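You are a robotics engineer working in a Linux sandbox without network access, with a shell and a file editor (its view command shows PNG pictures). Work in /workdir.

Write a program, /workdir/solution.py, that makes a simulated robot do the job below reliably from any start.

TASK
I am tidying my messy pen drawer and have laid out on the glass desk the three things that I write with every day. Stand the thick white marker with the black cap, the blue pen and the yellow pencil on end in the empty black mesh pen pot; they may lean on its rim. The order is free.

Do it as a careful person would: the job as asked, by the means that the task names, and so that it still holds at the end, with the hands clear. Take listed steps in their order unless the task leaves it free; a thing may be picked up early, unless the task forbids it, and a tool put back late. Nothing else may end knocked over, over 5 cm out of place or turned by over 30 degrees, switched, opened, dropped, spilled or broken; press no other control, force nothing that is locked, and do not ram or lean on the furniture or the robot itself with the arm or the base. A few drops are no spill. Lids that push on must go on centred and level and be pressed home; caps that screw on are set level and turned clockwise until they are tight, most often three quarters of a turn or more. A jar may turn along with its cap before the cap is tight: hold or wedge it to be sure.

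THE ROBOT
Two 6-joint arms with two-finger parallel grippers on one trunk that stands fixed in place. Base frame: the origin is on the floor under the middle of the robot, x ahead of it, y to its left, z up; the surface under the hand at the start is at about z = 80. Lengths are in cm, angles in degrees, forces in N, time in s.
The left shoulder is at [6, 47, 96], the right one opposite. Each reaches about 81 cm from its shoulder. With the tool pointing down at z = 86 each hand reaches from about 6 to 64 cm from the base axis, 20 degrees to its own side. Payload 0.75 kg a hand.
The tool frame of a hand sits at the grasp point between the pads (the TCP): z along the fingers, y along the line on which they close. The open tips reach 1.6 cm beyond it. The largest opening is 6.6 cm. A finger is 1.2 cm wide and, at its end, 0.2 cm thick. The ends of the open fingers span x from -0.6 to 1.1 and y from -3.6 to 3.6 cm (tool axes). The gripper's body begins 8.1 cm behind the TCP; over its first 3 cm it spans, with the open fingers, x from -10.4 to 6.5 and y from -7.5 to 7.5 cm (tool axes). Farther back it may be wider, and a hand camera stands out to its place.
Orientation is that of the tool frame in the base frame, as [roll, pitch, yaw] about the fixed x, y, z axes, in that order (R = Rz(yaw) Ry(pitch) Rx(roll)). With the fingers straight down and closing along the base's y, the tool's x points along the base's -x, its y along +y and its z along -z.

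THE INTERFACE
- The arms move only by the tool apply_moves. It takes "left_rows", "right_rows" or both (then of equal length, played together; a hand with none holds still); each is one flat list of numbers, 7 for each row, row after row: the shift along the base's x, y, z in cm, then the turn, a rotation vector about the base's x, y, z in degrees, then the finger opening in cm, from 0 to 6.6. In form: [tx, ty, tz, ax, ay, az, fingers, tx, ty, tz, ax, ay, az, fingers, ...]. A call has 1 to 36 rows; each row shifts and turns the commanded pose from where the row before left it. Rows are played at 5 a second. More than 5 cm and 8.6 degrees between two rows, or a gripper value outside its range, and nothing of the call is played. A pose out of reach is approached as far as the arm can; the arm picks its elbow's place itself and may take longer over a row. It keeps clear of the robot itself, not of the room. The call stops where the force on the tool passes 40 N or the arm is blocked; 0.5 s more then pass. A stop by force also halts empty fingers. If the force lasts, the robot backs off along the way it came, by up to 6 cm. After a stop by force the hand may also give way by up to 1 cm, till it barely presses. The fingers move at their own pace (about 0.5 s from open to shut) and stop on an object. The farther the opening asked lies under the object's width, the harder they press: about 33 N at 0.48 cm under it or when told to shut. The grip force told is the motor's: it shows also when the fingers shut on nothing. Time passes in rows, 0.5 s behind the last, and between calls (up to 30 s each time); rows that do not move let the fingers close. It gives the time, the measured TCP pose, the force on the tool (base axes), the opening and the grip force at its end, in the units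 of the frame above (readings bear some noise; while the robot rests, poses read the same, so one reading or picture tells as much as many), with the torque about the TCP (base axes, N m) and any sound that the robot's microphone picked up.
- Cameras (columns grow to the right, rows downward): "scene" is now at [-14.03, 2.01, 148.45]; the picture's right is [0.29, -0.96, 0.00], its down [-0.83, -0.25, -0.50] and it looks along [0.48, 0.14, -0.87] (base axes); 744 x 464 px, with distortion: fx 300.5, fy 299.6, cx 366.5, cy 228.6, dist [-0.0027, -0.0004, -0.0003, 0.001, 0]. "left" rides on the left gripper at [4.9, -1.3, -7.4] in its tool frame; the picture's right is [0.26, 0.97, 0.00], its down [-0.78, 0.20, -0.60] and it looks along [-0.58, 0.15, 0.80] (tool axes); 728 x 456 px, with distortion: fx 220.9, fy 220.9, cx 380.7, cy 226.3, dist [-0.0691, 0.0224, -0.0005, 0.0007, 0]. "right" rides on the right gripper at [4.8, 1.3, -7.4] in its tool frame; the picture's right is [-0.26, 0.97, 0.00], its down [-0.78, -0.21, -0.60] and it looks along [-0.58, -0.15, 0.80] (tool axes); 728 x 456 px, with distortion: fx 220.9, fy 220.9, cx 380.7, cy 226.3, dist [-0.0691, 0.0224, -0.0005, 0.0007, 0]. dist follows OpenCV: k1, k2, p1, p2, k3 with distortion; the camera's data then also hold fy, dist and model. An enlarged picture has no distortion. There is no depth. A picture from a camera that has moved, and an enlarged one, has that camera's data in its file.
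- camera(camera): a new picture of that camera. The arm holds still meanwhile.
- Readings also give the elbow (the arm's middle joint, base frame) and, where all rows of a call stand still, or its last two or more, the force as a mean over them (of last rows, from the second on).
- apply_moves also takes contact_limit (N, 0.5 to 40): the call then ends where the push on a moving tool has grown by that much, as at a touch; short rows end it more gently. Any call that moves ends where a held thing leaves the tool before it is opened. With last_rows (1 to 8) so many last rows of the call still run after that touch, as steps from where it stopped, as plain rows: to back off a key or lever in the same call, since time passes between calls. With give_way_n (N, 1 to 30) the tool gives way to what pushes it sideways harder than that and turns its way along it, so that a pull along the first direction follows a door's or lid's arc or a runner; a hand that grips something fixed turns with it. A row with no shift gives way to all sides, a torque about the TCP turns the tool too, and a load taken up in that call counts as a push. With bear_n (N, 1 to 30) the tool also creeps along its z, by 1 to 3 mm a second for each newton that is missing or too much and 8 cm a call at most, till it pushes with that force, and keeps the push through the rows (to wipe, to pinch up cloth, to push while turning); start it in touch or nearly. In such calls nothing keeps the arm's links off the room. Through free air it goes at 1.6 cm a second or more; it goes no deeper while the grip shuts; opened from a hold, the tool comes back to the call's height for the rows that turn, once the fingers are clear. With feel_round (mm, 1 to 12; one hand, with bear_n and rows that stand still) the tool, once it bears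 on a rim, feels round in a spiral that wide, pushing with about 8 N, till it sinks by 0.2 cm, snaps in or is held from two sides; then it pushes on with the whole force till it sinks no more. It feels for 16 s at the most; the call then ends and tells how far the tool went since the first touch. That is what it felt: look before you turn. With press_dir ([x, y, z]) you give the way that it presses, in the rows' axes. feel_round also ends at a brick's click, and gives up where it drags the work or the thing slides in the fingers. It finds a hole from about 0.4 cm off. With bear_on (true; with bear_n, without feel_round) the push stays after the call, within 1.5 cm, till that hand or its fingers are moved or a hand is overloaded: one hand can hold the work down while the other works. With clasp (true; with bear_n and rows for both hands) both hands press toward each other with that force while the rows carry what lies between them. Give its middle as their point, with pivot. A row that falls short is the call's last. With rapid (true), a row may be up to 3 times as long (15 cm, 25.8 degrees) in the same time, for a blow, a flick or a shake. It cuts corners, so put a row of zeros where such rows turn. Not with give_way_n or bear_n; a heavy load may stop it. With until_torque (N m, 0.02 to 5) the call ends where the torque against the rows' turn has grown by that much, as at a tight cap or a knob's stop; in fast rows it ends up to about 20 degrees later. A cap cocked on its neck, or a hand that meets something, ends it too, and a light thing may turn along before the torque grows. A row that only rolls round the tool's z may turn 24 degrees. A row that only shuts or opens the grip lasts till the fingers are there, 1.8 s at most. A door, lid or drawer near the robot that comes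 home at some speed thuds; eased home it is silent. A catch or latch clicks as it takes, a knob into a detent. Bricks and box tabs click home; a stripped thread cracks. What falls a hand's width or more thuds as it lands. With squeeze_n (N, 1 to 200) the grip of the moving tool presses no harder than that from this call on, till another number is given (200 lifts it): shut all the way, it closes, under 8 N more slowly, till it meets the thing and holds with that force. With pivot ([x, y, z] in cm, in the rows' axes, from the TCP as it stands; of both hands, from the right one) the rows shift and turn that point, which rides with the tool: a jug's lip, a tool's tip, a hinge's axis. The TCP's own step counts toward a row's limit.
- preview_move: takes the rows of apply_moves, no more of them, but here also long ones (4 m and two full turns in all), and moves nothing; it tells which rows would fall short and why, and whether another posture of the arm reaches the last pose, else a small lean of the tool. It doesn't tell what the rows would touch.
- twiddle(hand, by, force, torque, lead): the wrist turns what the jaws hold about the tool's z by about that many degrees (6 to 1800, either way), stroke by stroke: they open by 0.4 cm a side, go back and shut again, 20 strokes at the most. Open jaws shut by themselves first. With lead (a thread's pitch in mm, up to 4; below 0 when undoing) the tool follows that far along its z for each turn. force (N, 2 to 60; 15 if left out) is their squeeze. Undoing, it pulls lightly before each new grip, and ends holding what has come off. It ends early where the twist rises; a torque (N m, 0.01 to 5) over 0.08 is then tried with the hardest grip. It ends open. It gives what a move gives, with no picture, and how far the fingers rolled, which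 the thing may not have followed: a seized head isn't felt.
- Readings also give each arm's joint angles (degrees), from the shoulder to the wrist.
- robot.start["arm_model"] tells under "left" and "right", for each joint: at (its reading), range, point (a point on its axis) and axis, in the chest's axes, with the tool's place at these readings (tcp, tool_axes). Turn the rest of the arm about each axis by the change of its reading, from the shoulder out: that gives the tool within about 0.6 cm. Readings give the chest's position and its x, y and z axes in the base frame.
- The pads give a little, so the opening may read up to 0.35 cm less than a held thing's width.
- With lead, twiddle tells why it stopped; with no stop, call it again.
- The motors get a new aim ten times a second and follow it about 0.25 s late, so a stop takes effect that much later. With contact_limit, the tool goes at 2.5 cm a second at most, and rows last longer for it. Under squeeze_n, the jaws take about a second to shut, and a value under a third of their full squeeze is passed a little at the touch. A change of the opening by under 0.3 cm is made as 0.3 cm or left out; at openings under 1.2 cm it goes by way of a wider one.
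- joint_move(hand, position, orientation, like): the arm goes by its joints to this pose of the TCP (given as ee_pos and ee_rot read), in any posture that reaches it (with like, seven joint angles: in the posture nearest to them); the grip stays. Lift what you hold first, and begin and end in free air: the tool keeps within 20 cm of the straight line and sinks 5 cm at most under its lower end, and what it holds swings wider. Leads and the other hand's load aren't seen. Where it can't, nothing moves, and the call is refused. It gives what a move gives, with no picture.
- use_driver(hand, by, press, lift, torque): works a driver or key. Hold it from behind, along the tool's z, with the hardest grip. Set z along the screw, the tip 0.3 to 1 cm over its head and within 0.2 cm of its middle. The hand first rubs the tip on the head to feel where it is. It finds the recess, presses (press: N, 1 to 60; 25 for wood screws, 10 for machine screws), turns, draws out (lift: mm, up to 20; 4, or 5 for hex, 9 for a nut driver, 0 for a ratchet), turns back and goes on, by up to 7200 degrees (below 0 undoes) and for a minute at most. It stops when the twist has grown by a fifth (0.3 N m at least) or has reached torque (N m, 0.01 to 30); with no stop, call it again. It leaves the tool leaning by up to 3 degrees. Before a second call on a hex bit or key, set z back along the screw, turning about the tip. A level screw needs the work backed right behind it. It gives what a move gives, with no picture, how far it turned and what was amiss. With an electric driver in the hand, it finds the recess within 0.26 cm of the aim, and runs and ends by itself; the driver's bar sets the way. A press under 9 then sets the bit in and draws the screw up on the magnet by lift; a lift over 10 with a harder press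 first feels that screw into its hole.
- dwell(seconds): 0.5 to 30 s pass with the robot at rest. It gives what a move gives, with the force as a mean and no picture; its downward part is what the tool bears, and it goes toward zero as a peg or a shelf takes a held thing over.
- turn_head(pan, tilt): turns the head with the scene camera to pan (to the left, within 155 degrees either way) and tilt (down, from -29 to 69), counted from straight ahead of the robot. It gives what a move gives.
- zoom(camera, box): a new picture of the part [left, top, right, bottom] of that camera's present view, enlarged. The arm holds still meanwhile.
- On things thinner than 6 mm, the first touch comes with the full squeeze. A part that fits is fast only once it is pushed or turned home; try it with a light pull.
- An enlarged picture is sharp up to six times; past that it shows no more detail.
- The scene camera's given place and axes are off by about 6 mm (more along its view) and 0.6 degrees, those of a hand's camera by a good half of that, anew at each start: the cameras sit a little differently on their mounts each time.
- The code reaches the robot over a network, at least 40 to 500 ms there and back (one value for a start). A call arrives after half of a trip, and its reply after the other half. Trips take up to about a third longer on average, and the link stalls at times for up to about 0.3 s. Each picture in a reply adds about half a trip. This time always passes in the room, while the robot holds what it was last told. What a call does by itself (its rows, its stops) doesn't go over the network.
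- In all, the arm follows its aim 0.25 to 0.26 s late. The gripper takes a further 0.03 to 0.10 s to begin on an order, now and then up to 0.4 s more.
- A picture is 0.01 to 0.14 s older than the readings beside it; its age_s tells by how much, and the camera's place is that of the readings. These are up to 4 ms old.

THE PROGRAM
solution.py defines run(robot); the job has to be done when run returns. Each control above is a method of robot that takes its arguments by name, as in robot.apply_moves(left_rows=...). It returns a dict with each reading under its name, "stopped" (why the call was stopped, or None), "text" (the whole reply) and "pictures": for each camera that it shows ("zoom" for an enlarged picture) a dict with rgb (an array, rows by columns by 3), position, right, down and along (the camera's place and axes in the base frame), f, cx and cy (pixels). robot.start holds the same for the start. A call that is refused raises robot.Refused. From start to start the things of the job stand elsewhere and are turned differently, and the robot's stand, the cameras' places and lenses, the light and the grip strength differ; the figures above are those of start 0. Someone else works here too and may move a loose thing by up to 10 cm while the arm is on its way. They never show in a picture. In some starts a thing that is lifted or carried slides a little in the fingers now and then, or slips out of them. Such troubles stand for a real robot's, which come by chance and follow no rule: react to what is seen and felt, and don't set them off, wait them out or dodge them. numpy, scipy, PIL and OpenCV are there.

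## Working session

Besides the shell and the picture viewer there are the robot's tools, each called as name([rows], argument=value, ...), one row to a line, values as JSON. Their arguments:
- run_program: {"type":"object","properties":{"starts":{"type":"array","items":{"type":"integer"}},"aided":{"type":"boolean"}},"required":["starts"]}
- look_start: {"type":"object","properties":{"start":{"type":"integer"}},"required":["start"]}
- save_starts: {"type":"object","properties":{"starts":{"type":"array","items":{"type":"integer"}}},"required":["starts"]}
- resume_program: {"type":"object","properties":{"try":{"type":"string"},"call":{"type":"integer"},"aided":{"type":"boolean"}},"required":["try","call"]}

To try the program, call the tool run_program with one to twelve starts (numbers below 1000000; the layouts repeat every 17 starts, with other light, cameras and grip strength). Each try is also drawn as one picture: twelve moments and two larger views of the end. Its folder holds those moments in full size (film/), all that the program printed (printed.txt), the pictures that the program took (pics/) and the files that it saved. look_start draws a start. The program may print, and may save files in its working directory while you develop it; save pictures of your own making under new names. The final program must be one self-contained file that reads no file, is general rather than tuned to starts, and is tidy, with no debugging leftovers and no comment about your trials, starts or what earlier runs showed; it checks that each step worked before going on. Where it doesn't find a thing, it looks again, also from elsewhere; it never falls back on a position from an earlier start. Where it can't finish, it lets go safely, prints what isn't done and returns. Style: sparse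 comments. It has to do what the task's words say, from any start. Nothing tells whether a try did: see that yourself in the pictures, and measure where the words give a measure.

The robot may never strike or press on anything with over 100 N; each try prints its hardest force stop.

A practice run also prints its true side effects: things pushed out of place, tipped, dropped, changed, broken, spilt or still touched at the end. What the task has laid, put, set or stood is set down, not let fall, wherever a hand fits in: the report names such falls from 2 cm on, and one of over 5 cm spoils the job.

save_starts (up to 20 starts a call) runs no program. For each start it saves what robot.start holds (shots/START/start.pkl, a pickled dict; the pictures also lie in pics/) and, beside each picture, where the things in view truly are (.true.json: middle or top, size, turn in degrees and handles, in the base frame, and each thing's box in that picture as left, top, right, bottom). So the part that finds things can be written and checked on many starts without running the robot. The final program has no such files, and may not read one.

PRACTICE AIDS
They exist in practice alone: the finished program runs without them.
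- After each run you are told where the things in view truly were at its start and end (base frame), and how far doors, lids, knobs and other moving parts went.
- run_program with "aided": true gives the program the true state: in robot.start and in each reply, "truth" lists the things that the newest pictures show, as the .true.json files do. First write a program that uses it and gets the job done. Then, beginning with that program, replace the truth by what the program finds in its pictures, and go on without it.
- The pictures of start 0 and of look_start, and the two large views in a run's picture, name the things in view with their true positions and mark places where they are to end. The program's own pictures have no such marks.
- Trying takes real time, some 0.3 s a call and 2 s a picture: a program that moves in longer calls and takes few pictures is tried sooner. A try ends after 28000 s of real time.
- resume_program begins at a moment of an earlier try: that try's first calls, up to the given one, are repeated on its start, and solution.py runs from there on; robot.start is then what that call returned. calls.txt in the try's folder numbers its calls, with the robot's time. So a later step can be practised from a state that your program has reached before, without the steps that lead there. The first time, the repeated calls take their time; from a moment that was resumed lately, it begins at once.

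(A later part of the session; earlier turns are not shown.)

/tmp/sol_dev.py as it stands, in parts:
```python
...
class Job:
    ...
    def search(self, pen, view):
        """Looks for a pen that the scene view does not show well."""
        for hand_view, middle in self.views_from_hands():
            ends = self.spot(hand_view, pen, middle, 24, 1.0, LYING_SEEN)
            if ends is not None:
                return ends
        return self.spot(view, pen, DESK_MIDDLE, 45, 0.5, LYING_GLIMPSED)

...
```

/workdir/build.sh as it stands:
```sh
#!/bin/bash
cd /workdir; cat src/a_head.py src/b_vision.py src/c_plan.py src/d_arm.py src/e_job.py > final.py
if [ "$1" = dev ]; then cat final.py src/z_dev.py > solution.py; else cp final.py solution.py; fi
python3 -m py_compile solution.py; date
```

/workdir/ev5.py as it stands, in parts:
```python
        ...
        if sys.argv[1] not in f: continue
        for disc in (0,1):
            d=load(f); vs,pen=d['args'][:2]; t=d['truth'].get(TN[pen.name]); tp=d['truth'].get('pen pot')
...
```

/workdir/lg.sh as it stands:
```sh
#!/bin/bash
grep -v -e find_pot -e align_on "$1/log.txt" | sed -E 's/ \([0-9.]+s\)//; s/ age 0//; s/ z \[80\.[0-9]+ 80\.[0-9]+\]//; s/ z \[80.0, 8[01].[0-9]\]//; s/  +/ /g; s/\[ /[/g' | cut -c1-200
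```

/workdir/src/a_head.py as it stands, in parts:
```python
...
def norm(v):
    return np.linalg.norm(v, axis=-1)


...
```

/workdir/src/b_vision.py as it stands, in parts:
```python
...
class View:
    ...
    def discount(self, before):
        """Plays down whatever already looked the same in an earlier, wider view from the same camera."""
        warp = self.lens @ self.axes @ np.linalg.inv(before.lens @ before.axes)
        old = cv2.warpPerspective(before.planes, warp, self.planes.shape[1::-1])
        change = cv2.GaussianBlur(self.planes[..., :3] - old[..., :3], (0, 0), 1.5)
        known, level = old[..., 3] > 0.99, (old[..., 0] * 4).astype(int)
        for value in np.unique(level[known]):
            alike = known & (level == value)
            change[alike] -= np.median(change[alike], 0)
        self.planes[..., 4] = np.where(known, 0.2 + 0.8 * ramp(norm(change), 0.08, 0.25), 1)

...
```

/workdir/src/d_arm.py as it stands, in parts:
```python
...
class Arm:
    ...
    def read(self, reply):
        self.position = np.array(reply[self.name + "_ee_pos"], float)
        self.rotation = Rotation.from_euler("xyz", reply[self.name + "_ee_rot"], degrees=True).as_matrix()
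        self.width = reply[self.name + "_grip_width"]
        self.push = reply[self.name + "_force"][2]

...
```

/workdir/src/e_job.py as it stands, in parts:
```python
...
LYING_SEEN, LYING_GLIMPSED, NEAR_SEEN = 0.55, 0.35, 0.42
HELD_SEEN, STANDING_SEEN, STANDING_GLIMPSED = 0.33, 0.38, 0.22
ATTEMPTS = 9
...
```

```bash
cd /workdir && sed -i 's/np.where(known, 0.2 + 0.8 \* ramp(norm(change), 0.08, 0.25), 1)/np.where(known, 0.05 + 0.95 * ramp(norm(change), 0.08, 0.25), 1)/' src/b_vision.py && ./build.sh dev; sed -i 's/for disc in (0,1)/for disc in (1,)/' ev5.py; (python3 ev5.py held '009*' '011*' | tail -6 > /tmp/h.txt) & python3 ev5.py standing '008*' '009*' '011*' | tail -6; wait; cat /tmp/h.txt; rm -rf runs/00[2-8]*/pics runs/00[2-8]*/film runs/01*/pics
```

```text
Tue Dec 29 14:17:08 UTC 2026
discount 1 30 xy err [0.27 0.61 0.95] z [-0.33 -0.25  0.22  0.43  0.94] score [0.35 0.39 0.52] neg [0.29 0.29 0.28 0.28 0.26]
   0.95 -0.32 0.42 011_start6/d041 marker
   0.84 0.94 0.45 011_start6/d069 blue pen
   0.66 0.32 0.40 009_start3/d099 pencil
   0.61 0.05 0.48 011_start1/d088 blue pen
   0.45 -0.32 0.53 009_start3/d097 marker
discount 1 90 xy err [0.32 1.07 5.22] z [-2.03 -0.36  0.1   0.45  1.45] score [0.32 0.47 0.68] neg [0.33 0.26]
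   5.22 -0.90 0.32 011_start6/d035 marker
   4.54 -2.03 0.48 011_start6/d032 marker
   3.89 -0.30 0.41 011_start5/d031 marker
   2.69 0.29 0.43 011_start6/d038 marker
   1.84 -1.61 0.52 009_start0/d028 marker
```

```bash
cd /workdir && sed -i 's/HELD_SEEN, STANDING_SEEN, STANDING_GLIMPSED = 0.33, 0.38, 0.22/HELD_SEEN, STANDING_SEEN, STANDING_GLIMPSED = 0.35, 0.36, 0.25/' src/e_job.py && ./build.sh dev
cat > summ.py <<'E'
"""compact summary of runs"""
import sys,glob,re,numpy as np
for run in sorted(sum([glob.glob(f'/workdir/runs/{p}') for p in sys.argv[1:]],[]),key=lambda r:int(r.split('start')[1])):
    L=open(run+'/log.txt').read().split('\n'); out=[];sc={}
    pots=[]
    for l in L:
        if 'plan_grasp' in l:
            m=re.search(r'plan_grasp (\w)\w+ Grasp\(top=(\d), side=(-?\d), tilt=(\d+), roll=(-?\d+), skew=(-?\d+)',l); out.append('%s(%s,%s,%s,%s,%s)'%m.groups() if m else 'NOPLAN')
        elif 'TROUBLE' in l: out.append('!'+l.split()[0]+' '+l.split('TROUBLE the ')[-1][:30])
        elif 'touch' in l and 'False' in l: out.append('notouch')
        elif ' find_pot' in l:
            m=re.search(r'\] ([\d.]+) true \[(.*?)\]',l)
            if m: pots.append(eval(m[2])); sc.setdefault('pot',[]).append(float(m[1]))
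        elif ' align_on' in l: sc.setdefault('al',[]).append(float(l.split()[3]))
        elif ' fit_' in l:
            m=re.search(r'fit_(\w+) .*?z \[.*?\] (-?[\d.]+) ',l); sc.setdefault(m[1],[]).append(float(m[2]))
    pots=np.array(pots)
    print(run.split('/')[-1],' '.join(out),'| pot moved %.1f up %.1f |'%(np.linalg.norm(pots-pots[0],axis=1).max(),pots[:,2].max()-84.9),' '.join(f'{k}:{min(v):.2f}({len(v)})' for k,v in sc.items() if k!='lying'))
E
```

```text
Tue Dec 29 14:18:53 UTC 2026
```

run_program(starts=[0,1,2,4,5,6], aided=true)

```text
start 0: the program crashed; ended at 464 s after 275 calls; force stops 0; side effects: none; picture: runs/012_start0/film.png
truly, at the start (base frame, cm): marker pen middle [27.4, -13.9, 80.9], turned 96.0 degrees; pen pot top [36.8, 17.4, 80.4], turned -86.0 degrees; pencil middle [25.7, 22.4, 80.4], turned -123.0 degrees; rubber-grip pen middle [44.0, -10.9, 80.5], turned -92.0 degrees; pen pot middle [36.8, 17.4, 84.9], turned -86.0 degrees; computer mouse middle [58.0, 22.0, 82.2], turned -82.0 degrees; mouse mat middle [57.5, 21.5, 80.2], turned -90.0 degrees; dial middle [73.0, 24.0, 84.8], turned to 0.0 degrees (shut 0.0, open 355.0); timer middle [73.0, 24.0, 81.7], turned -100.0 degrees; mobile phone middle [70.0, 0.7, 80.5], turned -115.0 degrees
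truly, at the end (base frame, cm): marker pen middle [38.3, 16.7, 86.9], turned -26.0 degrees; pen pot top [36.8, 17.5, 80.4], turned -87.0 degrees; pencil middle [35.0, 17.8, 87.6], turned -161.0 degrees; rubber-grip pen middle [36.0, 16.9, 86.3], turned 102.0 degrees; pen pot middle [36.8, 17.5, 84.9], turned -87.0 degrees; mobile phone middle [70.0, 0.7, 80.5], turned -115.0 degrees; computer mouse middle [58.0, 22.0, 82.2], turned -82.0 degrees; mouse mat middle [57.5, 21.5, 80.2], turned -90.0 degrees; yellow order book cover middle [60.1, 0.1, 63.0], turned to -0.0 degrees (shut 0.0, open 185.0); yellow order book middle [59.7, 0.0, 62.5], turned -6.0 degrees; computer power button middle [81.5, 15.2, 91.8], slid to -0.0 (shut 0.0, open 0.2)
truly, parts that move: dial turns from 0 (shut) to 355 (open) degrees: 0 at the start, 0 to 0 on the way, 0 at the end; yellow order book cover turns from 0 (shut) to 185 (open) degrees: -0 at the start, -0 to -0 on the way, -0 at the end; computer power button slides from 0 (shut) to 2 (open) mm: -0 at the start, -0 to -0 on the way, -0 at the end; phone side button slides from 0 (shut) to 1 (open) mm: -0 at the start, -0 to -0 on the way, -0 at the end
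Setback: the marker left the fingers.
Setback: the blue pen is not where it was seen.
Setback: the blue pen left the fingers.
Setback: the pencil is not seen in the pot.
Setback: the pencil is not where it was seen.
too many troubles

start 1: the program crashed; ended at 546 s after 352 calls; force stops 0; side effects: none; picture: runs/012_start1/film.png
truly, at the start (base frame, cm): marker pen middle [32.0, -6.0, 80.9], turned 2.0 degrees; pen pot top [50.8, -0.1, 80.4], turned -96.0 degrees; pencil middle [27.1, 9.8, 80.4], turned 48.0 degrees; rubber-grip pen middle [47.0, -21.9, 80.5], turned 4.0 degrees; pen pot middle [50.8, -0.1, 84.9], turned -96.0 degrees; computer mouse middle [58.0, 17.0, 82.2], turned -82.0 degrees; mouse mat middle [57.5, 16.5, 80.2], turned -90.0 degrees
truly, at the end (base frame, cm): marker pen middle [50.7, -1.4, 86.8], turned 104.0 degrees; pen pot top [50.8, -0.1, 80.4], turned -96.0 degrees; pencil middle [50.5, 1.6, 87.5], turned -52.0 degrees; rubber-grip pen middle [40.7, -20.8, 80.6], turned -8.0 degrees; pen pot middle [50.8, -0.1, 84.9], turned -96.0 degrees; mobile phone middle [70.0, -4.3, 80.5], turned -115.0 degrees; phone side button middle [72.2, -9.8, 80.5], slid to -0.0 (shut 0.0, open 0.1); yellow order book cover middle [60.1, -4.9, 63.0], turned to -0.0 degrees (shut 0.0, open 185.0); yellow order book middle [59.7, -5.0, 62.5], turned -6.0 degrees; computer mouse middle [58.0, 17.0, 82.2], turned -82.0 degrees; mouse mat middle [57.5, 16.5, 80.2], turned -90.0 degrees; keyboard middle [60.0, 51.5, 81.3], turned -88.0 degrees
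truly, parts that move: yellow order book cover turns from 0 (shut) to 185 (open) degrees: -0 at the start, -0 to -0 on the way, -0 at the end; phone side button slides from 0 (shut) to 1 (open) mm: -0 at the start, -0 to -0 on the way, -0 at the end; computer power button slides from 0 (shut) to 2 (open) mm: -0 at the start, -0 to -0 on the way, -0 at the end; dial turns from 0 (shut) to 355 (open) degrees: 0 at the start, 0 to 0 on the way, 0 at the end; red hardback notebook cover turns from 0 (shut) to 185 (open) degrees: -0 at the start, -0 to -0 on the way, -0 at the end; top drawer slides from 0 (shut) to 300 (open) mm: 0 at the start, 0 to 0 on the way, 0 at the end; maroon notebook cover turns from 0 (shut) to 180 (open) degrees: 0 at the start, 0 to 0 on the way, 0 at the end
Setback: the marker left the fingers.
Setback: the blue pen could not be lined up with the pot.
Setback: the blue pen could not be lined up with the pot.
Setback: the blue pen left the fingers.
Setback: the blue pen left the fingers.
too many troubles

start 2: the program ran to its end; ended at 291 s after 170 calls; force stops 0; side effects: none; picture: runs/012_start2/film.png
truly, at the start (base frame, cm): marker pen middle [36.7, -17.0, 80.9], turned 159.0 degrees; pen pot top [41.1, 9.3, 80.4], turned 127.0 degrees; pencil middle [27.2, 23.8, 80.4], turned 113.0 degrees; rubber-grip pen middle [47.1, -12.7, 80.5], turned 75.0 degrees; pen pot middle [41.1, 9.3, 84.9], turned 127.0 degrees; computer mouse middle [58.0, 12.0, 82.2], turned -82.0 degrees; mouse mat middle [57.5, 11.5, 80.2], turned -90.0 degrees; mobile phone middle [70.0, -9.3, 80.5], turned -115.0 degrees; yellow order book cover middle [60.1, -9.9, 63.0], turned to -0.0 degrees (shut 0.0, open 185.0)
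truly, at the end (base frame, cm): marker pen middle [41.7, 8.0, 86.8], turned -85.0 degrees; pen pot top [41.2, 9.4, 80.4], turned 127.0 degrees; pencil middle [39.8, 10.6, 87.6], turned -75.0 degrees; rubber-grip pen middle [41.3, 10.2, 86.3], turned -161.0 degrees; pen pot middle [41.2, 9.4, 84.9], turned 127.0 degrees; keyboard middle [60.0, 46.5, 81.3], turned -88.0 degrees
truly, parts that move: yellow order book cover turns from 0 (shut) to 185 (open) degrees: -0 at the start, -0 to -0 on the way, -0 at the end; dial turns from 0 (shut) to 355 (open) degrees: 0 at the start, 0 to 0 on the way, 0 at the end; computer power button slides from 0 (shut) to 2 (open) mm: -0 at the start, -0 to -0 on the way, -0 at the end; phone side button slides from 0 (shut) to 1 (open) mm: -0 at the start, -0 to -0 on the way, -0 at the end
All three stand in the pot.

start 4: the program ran to its end; ended at 354 s after 249 calls; force stops 1, the hardest at 40 N; side effects: none; picture: runs/012_start4/film.png
truly, at the start (base frame, cm): marker pen middle [40.4, -28.3, 80.9], turned 17.0 degrees; pen pot top [37.5, -6.0, 80.4], turned -78.0 degrees; pencil middle [38.9, 21.0, 80.4], turned 151.0 degrees; rubber-grip pen middle [60.2, -16.6, 80.5], turned 119.0 degrees; pen pot middle [37.5, -6.0, 84.9], turned -78.0 degrees; computer mouse middle [63.0, 12.0, 82.2], turned -82.0 degrees; mouse mat middle [62.5, 11.5, 80.2], turned -90.0 degrees
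truly, at the end (base frame, cm): marker pen middle [36.5, -5.0, 86.9], turned 127.0 degrees; pen pot top [37.5, -6.0, 80.4], turned -78.0 degrees; pencil middle [38.5, -4.6, 87.5], turned -94.0 degrees; rubber-grip pen middle [37.6, -3.6, 87.1], turned 138.0 degrees; pen pot middle [37.5, -6.0, 84.9], turned -78.0 degrees
truly, parts that move: yellow order book cover turns from 0 (shut) to 185 (open) degrees: -0 at the start, -0 to -0 on the way, -0 at the end; top drawer slides from 0 (shut) to 300 (open) mm: 0 at the start, 0 to 0 on the way, 0 at the end; dial turns from 0 (shut) to 355 (open) degrees: 0 at the start, 0 to 0 on the way, 0 at the end; maroon notebook cover turns from 0 (shut) to 180 (open) degrees: 0 at the start, 0 to 0 on the way, 0 at the end; red hardback notebook cover turns from 0 (shut) to 185 (open) degrees: -0 at the start, -0 to -0 on the way, -0 at the end; phone side button slides from 0 (shut) to 1 (open) mm: -0 at the start, -0 to -0 on the way, -0 at the end; tablet cover turns from 0 (shut) to 180 (open) degrees: -0 at the start, -0 to -0 on the way, -0 at the end; computer power button slides from 0 (shut) to 2 (open) mm: -0 at the start, -0 to -0 on the way, -0 at the end
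Setback: the right arm stopped in row 8 (right hand): the force on the tool passed its limit at 40 N (the readings are from after the stop); the commanded pose is now the measured one.
All three stand in the pot.

start 5: the program ran to its end; ended at 283 s after 194 calls; force stops 0; side effects: none; picture: runs/012_start5/film.png
truly, at the start (base frame, cm): marker pen middle [46.2, -26.3, 80.9], turned 92.0 degrees; pen pot top [43.6, -10.7, 80.4], turned 96.0 degrees; pencil middle [42.3, 12.7, 80.4], turned -131.0 degrees; rubber-grip pen middle [57.2, -23.9, 80.5], turned -170.0 degrees; pen pot middle [43.6, -10.7, 84.9], turned 96.0 degrees; computer mouse middle [63.0, 7.0, 82.2], turned -82.0 degrees; mouse mat middle [62.5, 6.5, 80.2], turned -90.0 degrees
truly, at the end (base frame, cm): marker pen middle [43.2, -9.2, 86.9], turned -88.0 degrees; pen pot top [43.6, -10.7, 80.4], turned 96.0 degrees; pencil middle [45.5, -12.2, 87.9], turned -87.0 degrees; rubber-grip pen middle [44.7, -10.1, 86.4], turned 88.0 degrees; pen pot middle [43.6, -10.7, 84.9], turned 96.0 degrees
truly, parts that move: yellow order book cover turns from 0 (shut) to 185 (open) degrees: -0 at the start, -0 to -0 on the way, -0 at the end; red hardback notebook cover turns from 0 (shut) to 185 (open) degrees: -0 at the start, -0 to -0 on the way, -0 at the end; maroon notebook cover turns from 0 (shut) to 180 (open) degrees: 0 at the start, 0 to 0 on the way, 0 at the end; top drawer slides from 0 (shut) to 300 (open) mm: 0 at the start, 0 to 0 on the way, 0 at the end; dial turns from 0 (shut) to 355 (open) degrees: 0 at the start, 0 to 0 on the way, 0 at the end; computer power button slides from 0 (shut) to 2 (open) mm: -0 at the start, -0 to -0 on the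 way, -0 at the end; phone side button slides from 0 (shut) to 1 (open) mm: -0 at the start, -0 to -0 on the way, -0 at the end
Setback: the marker is not where it was seen.
All three stand in the pot.

start 6: the program crashed; ended at 353 s after 198 calls; force stops 5, the hardest at 40 N; side effects: none; picture: runs/012_start6/film.png
truly, at the start (base frame, cm): marker pen middle [22.6, -10.2, 80.9], turned 89.0 degrees; pen pot top [38.4, -6.7, 80.4], turned 62.0 degrees; pencil middle [29.6, 3.2, 80.4], turned 18.0 degrees; rubber-grip pen middle [52.2, -9.9, 80.5], turned 137.0 degrees; pen pot middle [38.4, -6.7, 84.9], turned 62.0 degrees; computer mouse middle [58.0, 12.0, 82.2], turned -82.0 degrees; mouse mat middle [57.5, 11.5, 80.2], turned -90.0 degrees; dial middle [73.0, 14.0, 84.8], turned to 0.0 degrees (shut 0.0, open 355.0)
truly, at the end (base frame, cm): marker pen middle [38.4, -5.2, 86.9], turned 88.0 degrees; pen pot top [38.4, -6.7, 80.4], turned 62.0 degrees; pencil middle [38.0, -8.6, 87.7], turned 119.0 degrees; rubber-grip pen middle [52.2, -9.9, 80.5], turned 137.0 degrees; mobile phone middle [70.0, -9.3, 80.5], turned -115.0 degrees; pen pot middle [38.4, -6.7, 84.9], turned 62.0 degrees; yellow order book cover middle [60.1, -9.9, 63.0], turned to -0.0 degrees (shut 0.0, open 185.0); yellow order book middle [59.7, -10.0, 62.5], turned -6.0 degrees; mouse mat middle [57.5, 11.5, 80.2], turned -90.0 degrees; computer mouse middle [58.0, 12.0, 82.2], turned -82.0 degrees; dial middle [73.0, 14.0, 84.8], turned to 0.0 degrees (shut 0.0, open 355.0); timer middle [73.0, 14.0, 81.7], turned -100.0 degrees; tablet stand middle [92.8, -23.4, 88.5], turned -115.0 degrees; plastic folder middle [84.2, -40.3, 85.1], turned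 0.0 degrees; maroon notebook middle [84.4, -41.1, 84.9], turned 0.0 degrees; tablet cover middle [94.1, -24.5, 94.3], turned to -0.0 degrees (shut 0.0, open 180.0)
truly, parts that move: dial turns from 0 (shut) to 355 (open) degrees: 0 at the start, 0 to 0 on the way, 0 at the end; yellow order book cover turns from 0 (shut) to 185 (open) degrees: -0 at the start, -0 to -0 on the way, -0 at the end; computer power button slides from 0 (shut) to 2 (open) mm: -0 at the start, -0 to -0 on the way, -0 at the end; tablet cover turns from 0 (shut) to 180 (open) degrees: -0 at the start, -0 to -0 on the way, -0 at the end; phone side button slides from 0 (shut) to 1 (open) mm: -0 at the start, -0 to -0 on the way, -0 at the end
Setback: the blue pen has been moved.
Setback: the right arm stopped in row 2 (right hand): the force on the tool passed its limit at 40 N (the readings are from after the stop); the commanded pose is now the measured one.
Setback: the right arm stopped in row 2 (right hand): the force on the tool passed its limit at 40 N (the readings are from after the stop); the commanded pose is now the measured one.
Setback: the right arm stopped in row 3 (right hand): the force on the tool passed its limit at 40 N (the readings are from after the stop); the commanded pose is now the measured one.
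Setback: the right arm stopped in row 3 (right hand): the force on the tool passed its limit at 40 N (the readings are from after the stop); the commanded pose is now the measured one.
too many troubles
```

```bash
cd /workdir; python3 summ.py '012*'; echo; ./lg.sh runs/012_start0 | grep -B3 -A1 TROUBLE | cut -c1-185 | head -34
```

```text
012_start0 l(1,-1,28,0,0) !46.7 marker left the fingers r(1,-1,28,0,0) l(0,-1,28,0,0) !166.1 blue pen is not where it was s r(0,-1,28,0,0) !205.6 blue pen left the fingers r(0,-1,28,0,0) l(1,-1,28,0,0) !388.3 pencil is not seen in the pot l(0,-1,28,0,-9) !416.7 pencil is not where it was see !463.1 pencil is not to be seen | pot moved 0.1 up 0.0 | pot:0.25(46) al:0.46(6) held:0.34(16) standing:0.15(8)
012_start1 r(0,-1,28,0,0) !42.3 marker left the fingers r(0,-1,28,0,0) r(0,-1,28,0,0) !205.0 blue pen could not be lined up notouch r(0,-1,28,0,0) !310.9 blue pen could not be lined up notouch r(0,-1,28,0,0) !383.5 blue pen left the fingers l(0,-1,28,0,0) r(0,-1,20,0,0) !505.9 blue pen left the fingers r(0,-1,20,0,0) !546.0 blue pen left the fingers | pot moved 0.0 up 0.0 | pot:0.51(51) al:0.60(8) held:0.31(15) standing:0.53(3)
012_start2 r(1,-1,28,0,0) r(0,-1,28,0,0) l(0,-1,20,0,-9) | pot moved 0.1 up 0.0 | pot:0.44(27) al:0.53(3) held:0.36(12) standing:0.48(6)
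012_start4 r(1,-1,28,0,0) r(0,-1,10,-16,0) !129.0 right arm stopped in row 8 (ri r(1,-1,20,16,0) l(0,-1,20,0,0) | pot moved 0.0 up 0.0 | pot:0.67(33) al:0.60(4) held:0.56(12) standing:0.19(7)
012_start5 r(0,-1,28,0,0) !22.6 marker is not where it was see r(0,-1,28,0,0) r(1,-1,28,0,0) r(1,-1,28,0,-9) | pot moved 0.0 up 0.0 | pot:0.42(31) al:0.52(3) held:0.55(13) standing:0.41(6)
012_start6 r(1,-1,28,0,0) r(0,-1,20,-8,0) !113.8 blue pen has been moved r(0,-1,20,-8,0) !147.5 right arm stopped in row 2 (ri r(0,-1,20,-8,0) !180.3 right arm stopped in row 2 (ri r(0,-1,28,0,0) r(0,-1,28,-8,-9) !293.2 right arm stopped in row 3 (ri r(0,-1,28,-8,-9) !322.9 right arm stopped in row 3 (ri r(0,-1,28,-8,-9) !353.0 right arm stopped in row 3 (ri | pot moved 0.0 up 0.0 | pot:0.21(32) al:0.59(2) held:0.60(8) standing:0.47(3)

 42.0 #12 fit_lying marker [26.49 -13.41 80.87] yaw 94 0.68 true [27.4, -13.9, 80.9] yaw 96.0
 42.0 #13 fit_lying marker [26.92 -16.99 80.87] yaw -83 0.50 true [27.4, -13.9, 80.9] yaw 96.0
 44.3 fingers left 0.0 1.89 call 25
 46.7 TROUBLE the marker left the fingers
 48.4 fingers left 1.5 1.5 call 27
--
 161.8 #49 fit_lying blue pen [44.99 -6.34 80.48] yaw 83 0.48 true [44.0, -10.9, 80.5] yaw -92.0
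 161.8 #51 fit_lying blue pen [42.72 -11.91 80.48] yaw -94 0.81 true [44.0, -10.9, 80.5] yaw -92.0
 166.1 #52 fit_lying blue pen [47.51 -5.29 80.48] yaw -93 0.10 true [36.4, -15.8, 80.5] yaw -81.0
 166.1 TROUBLE the blue pen is not where it was seen
 175.2 #54 find_lying blue pen [35.32 -16.65 80.48] yaw -83 [0.91 0.84 0.46 0.42] true [36.4, -15.8, 80.5] yaw -81.0
--
 201.1 #63 fit_lying blue pen [37.71 -15.75 80.48] yaw -79 0.77 true [36.4, -15.8, 80.5] yaw -81.0
 201.1 #64 fit_lying blue pen [37.31 -14.18 80.48] yaw 102 0.51 true [36.4, -15.8, 80.5] yaw -81.0
 203.4 fingers right 0.0 0.88 call 117
 205.6 TROUBLE the blue pen left the fingers
 207.3 fingers right 1.5 1.5 call 119
--
 388.3 #129 fit_standing marker [36.54 15.48 87. ] yaw -26 z [80.65 93.36] 0.63 true [38.3, 16.7, 86.9] yaw -26.0 z [80.1, 93.7]
 388.3 #130 fit_standing blue pen [34.35 15.13 86.93] yaw 106 z [92.87 80.99] 0.48 true [36.0, 16.9, 86.3] yaw 102.0 z [80.0, 92.6]
 388.3 #131 fit_standing pencil [32.77 16.59 87.63] yaw -162 z [80.67 94.58] 0.15 true [35.0, 17.8, 87.6] yaw -161.0 z [80.3, 94.9]
 388.3 TROUBLE the pencil is not seen in the pot
 395.1 #133 find_lying pencil [6.16 -40.37 80.38] yaw 180 [0.26 0.26 0.26 0.26] true [35.0, 17.8, 87.6] yaw -161.0 z [80.3, 94.9]
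--
 409.2 #138 find_lying pencil [39.61 13.97 80.38] yaw -108 [0.56 0.4 0.26 0.26] true [35.0, 17.8, 87.6] yaw -161.0 z [80.3, 94.9]
 409.2 #139 plan_grasp left Grasp(top=0, side=-1, tilt=28, roll=0, skew=-9)
 416.7 #140 fit_lying pencil [44.48 18.1 80.38] yaw -118 0.18 true [35.0, 17.8, 87.6] yaw -161.0 z [80.3, 94.9]
 416.7 TROUBLE the pencil is not where it was seen
 423.3 #142 find_lying pencil [6.16 -40.37 80.38] yaw 180 [0.26 0.26 0.26 0.26] true [35.0, 17.8, 87.6] yaw -161.0 z [80.3, 94.9]
--
 454.6 #150 find_lying pencil [27.65 -31.33 80.38] yaw 21 [0.26 0.26 0.26 0.26] true [35.0, 17.8, 87.6] yaw -161.0 z [80.3, 94.9]
 458.9 #151 find_lying pencil [38.17 28.95 80.38] yaw -81 [0.4 0.26 0.26 0.26] true [35.0, 17.8, 87.6] yaw -161.0 z [80.3, 94.9]
 463.1 #152 find_lying pencil [25.51 -31.62 80.38] yaw 0 [0.26 0.26 0.26 0.26] true [35.0, 17.8, 87.6] yaw -161.0 z [80.3, 94.9]
 463.1 TROUBLE the pencil is not to be seen
```

```bash
cd /workdir && ./lg.sh runs/012_start1 | awk '$1>140 && $1<260' | grep -e fit_held -e plan_ -e TROUBLE -e touch -e fingers | cut -c1-190 | head -24; echo; ./lg.sh runs/012_start6 | grep -B4 TROUBLE | cut -c1-150 | head -16; grep -B4 "stops so far: 1," runs/012_start6/moves.txt | head -5 | awk '{$1=$1};1' | cut -c1-200;  grep -B4 "stops so far: 1," runs/012_start4/moves.txt | head -5 | awk '{$1=$1};1' | cut -c1-200
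```

```text
 140.1 #47 plan_grasp right Grasp(top=0, side=-1, tilt=28, roll=0, skew=0)
 163.4 touch right True from 82.77 to [41.69 -22.2 81.5 ] limit 3.3 target [41.58 -22.26 81.67]
 168.3 fingers right 0.0 1.04 call 108
 170.3 #57 plan_insertion cost 6.0 foot [2.1 0. 0.51] up [-0.11 0.19 0.97] z [0.83 0.32 -0.45]
 181.5 #61 fit_held blue pen [53.78 4.35 103.48] yaw -66 z [110.23 96.74] 0.34 shift [1.05 0.51 -0.05 1.96 -0.23 0.24] true [52.1, 4.5, 103.6] yaw -57.0 z [96.5, 110.7]
 181.5 #63 plan_insertion cost 6.0 foot [2.1 0. 0.51] up [-0.11 0.19 0.97] z [0.83 0.32 -0.45]
 193.2 #67 fit_held blue pen [54.21 4.66 101.41] yaw -56 z [108.4 94.42] 0.31 shift [2. -0.43 0.91 2.11 0.53 0.75] true [51.9, 4.7, 100.7] yaw -49.0 z [93.7, 107.8]
 193.2 #69 plan_insertion cost 6.0 foot [2.1 0. 0.51] up [-0.11 0.19 0.97] z [0.83 0.32 -0.45]
 205.0 #73 fit_held blue pen [53.22 4.58 103.77] yaw -54 z [110.65 96.9 ] 0.33 shift [1.13 0.16 0.53 1.53 0. 0.61] true [51.7, 4.6, 103.3] yaw -41.0 z [96.2, 110.4]
 205.0 TROUBLE the blue pen could not be lined up with the pot
 238.1 touch right False from 88.62 to [41.57 -22.2 82.51] limit 6.0 target [41.61 -22.24 81.49]
 240.6 fingers right 2.4 2.38 call 160
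 250.5 #77 plan_grasp right Grasp(top=0, side=-1, tilt=28, roll=0, skew=0)

 103.0 #35 plan_grasp right Grasp(top=0, side=-1, tilt=20, roll=-8, skew=0)
 113.8 #36 fit_lying blue pen [52.51 -9.56 80.48] yaw 139 0.96 true [52.2, -9.9, 80.5] yaw 137.0
 113.8 #37 fit_lying blue pen [56.31 -11.53 80.48] yaw -29 0.36 true [52.2, -9.9, 80.5] yaw 137.0
 113.8 #39 fit_lying blue pen [52.8 -9.36 80.48] yaw 138 0.89 true [52.2, -9.9, 80.5] yaw 137.0
 113.8 TROUBLE the blue pen has been moved
--
 132.8 #45 plan_grasp right Grasp(top=0, side=-1, tilt=20, roll=-8, skew=0)
 143.6 #46 fit_lying blue pen [52.54 -9.55 80.48] yaw 140 0.96 true [52.2, -9.9, 80.5] yaw 137.0
 143.6 #47 fit_lying blue pen [55.97 -10.78 80.48] yaw -24 0.33 true [52.2, -9.9, 80.5] yaw 137.0
 143.6 #49 fit_lying blue pen [52.81 -9.38 80.48] yaw 138 0.88 true [52.2, -9.9, 80.5] yaw 137.0
 147.5 TROUBLE the right arm stopped in row 2 (right hand): the force on the tool passed its limit at 40 N (the readings are from after the stop); the
--
 165.5 #55 plan_grasp right Grasp(top=0, side=-1, tilt=20, roll=-8, skew=0)
 176.2 #56 fit_lying blue pen [52.56 -9.54 80.48] yaw 140 0.96 true [52.2, -9.9, 80.5] yaw 137.0
 176.2 #57 fit_lying blue pen [56.37 -11.42 80.48] yaw -28 0.33 true [52.2, -9.9, 80.5] yaw 137.0
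 176.2 #59 fit_lying blue pen [52.81 -9.34 80.48] yaw 139 0.89 true [52.2, -9.9, 80.5] yaw 137.0
82 138.7 left 17 [-2.02 33.51 4.63] [28.28, 37.15, 106.16] [10.3, -6.8, 3.3] 6.59 [24.1, -21.9, 0.0, 111.7, -0.3, 90.2, 23.5]
83 143.6 right 21 [ 24.77 25.81 -17.57] [52.45, -12.13, 90.69] [-24.7, -15.7, -2.6] 3.75 [30.2, 53.1, 0.0, 36.5, 19.8, 90.0, 70.8]
86 145.7 right 5 [ 3.91 -0.87 -5.73] [55.77, -12.58, 87.25] [-7.8, -4.0, 10.3] 3.75 [27.7, 68.8, 0.0, 12.4, 21.7, 97.3, 69.5]
87 146.4 right 3 [ 0.59 -0.42 -2.29] [56.26, -12.58, 87.11] [-16.6, -7.3, 8.9] 3.75 [27.5, 67.8, 0.0, 14.8, 21.6, 94.8, 68.1]
88 147.5 right 3 [ 0.1 -0.42 -2.15] [56.24, -12.86, 88.58] [-5.4, -2.3, 0.4] 3.75 [27.3, 66.7, 0.0, 14.2, 21.6, 96.3, 68.4] stops so far: 1, the hardest at 40 N
85 121.8 right 2 [0. 0. 0.25] [62.39, -21.6, 82.01] [27.3, 9.9, 5.8] 1.57 [20.5, 53.6, 0.0, 52.1, 13.6, 59.7, 77.0]
86 122.8 right 2 [0. 0. 0.25] [62.37, -21.61, 82.02] [6.9, 2.1, 1.1] 1.57 [20.5, 53.5, 0.0, 52.2, 13.6, 59.8, 77.0]
87 124.4 right 4 [0. 0. 0.] [62.29, -21.67, 82.01] [25.0, 8.2, 5.8] 1.13 [20.5, 53.5, 0.0, 52.3, 13.5, 59.9, 77.2]
88 126.4 right 7 [0. 0. 6.] [61.74, -21.86, 85.18] [-4.6, -1.6, -10.0] 1.11 [20.5, 52.2, 0.0, 48.1, 12.7, 67.9, 78.8]
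90 129.0 right 32 [-22.18 17.78 23.2 ] [59.57, -18.23, 95.23] [-32.5, -12.2, -7.1] 1.11 [21.6, 49.7, 0.0, 35.2, 20.8, 83.8, 60.2] stops so far: 1, the hardest at 40 N
```

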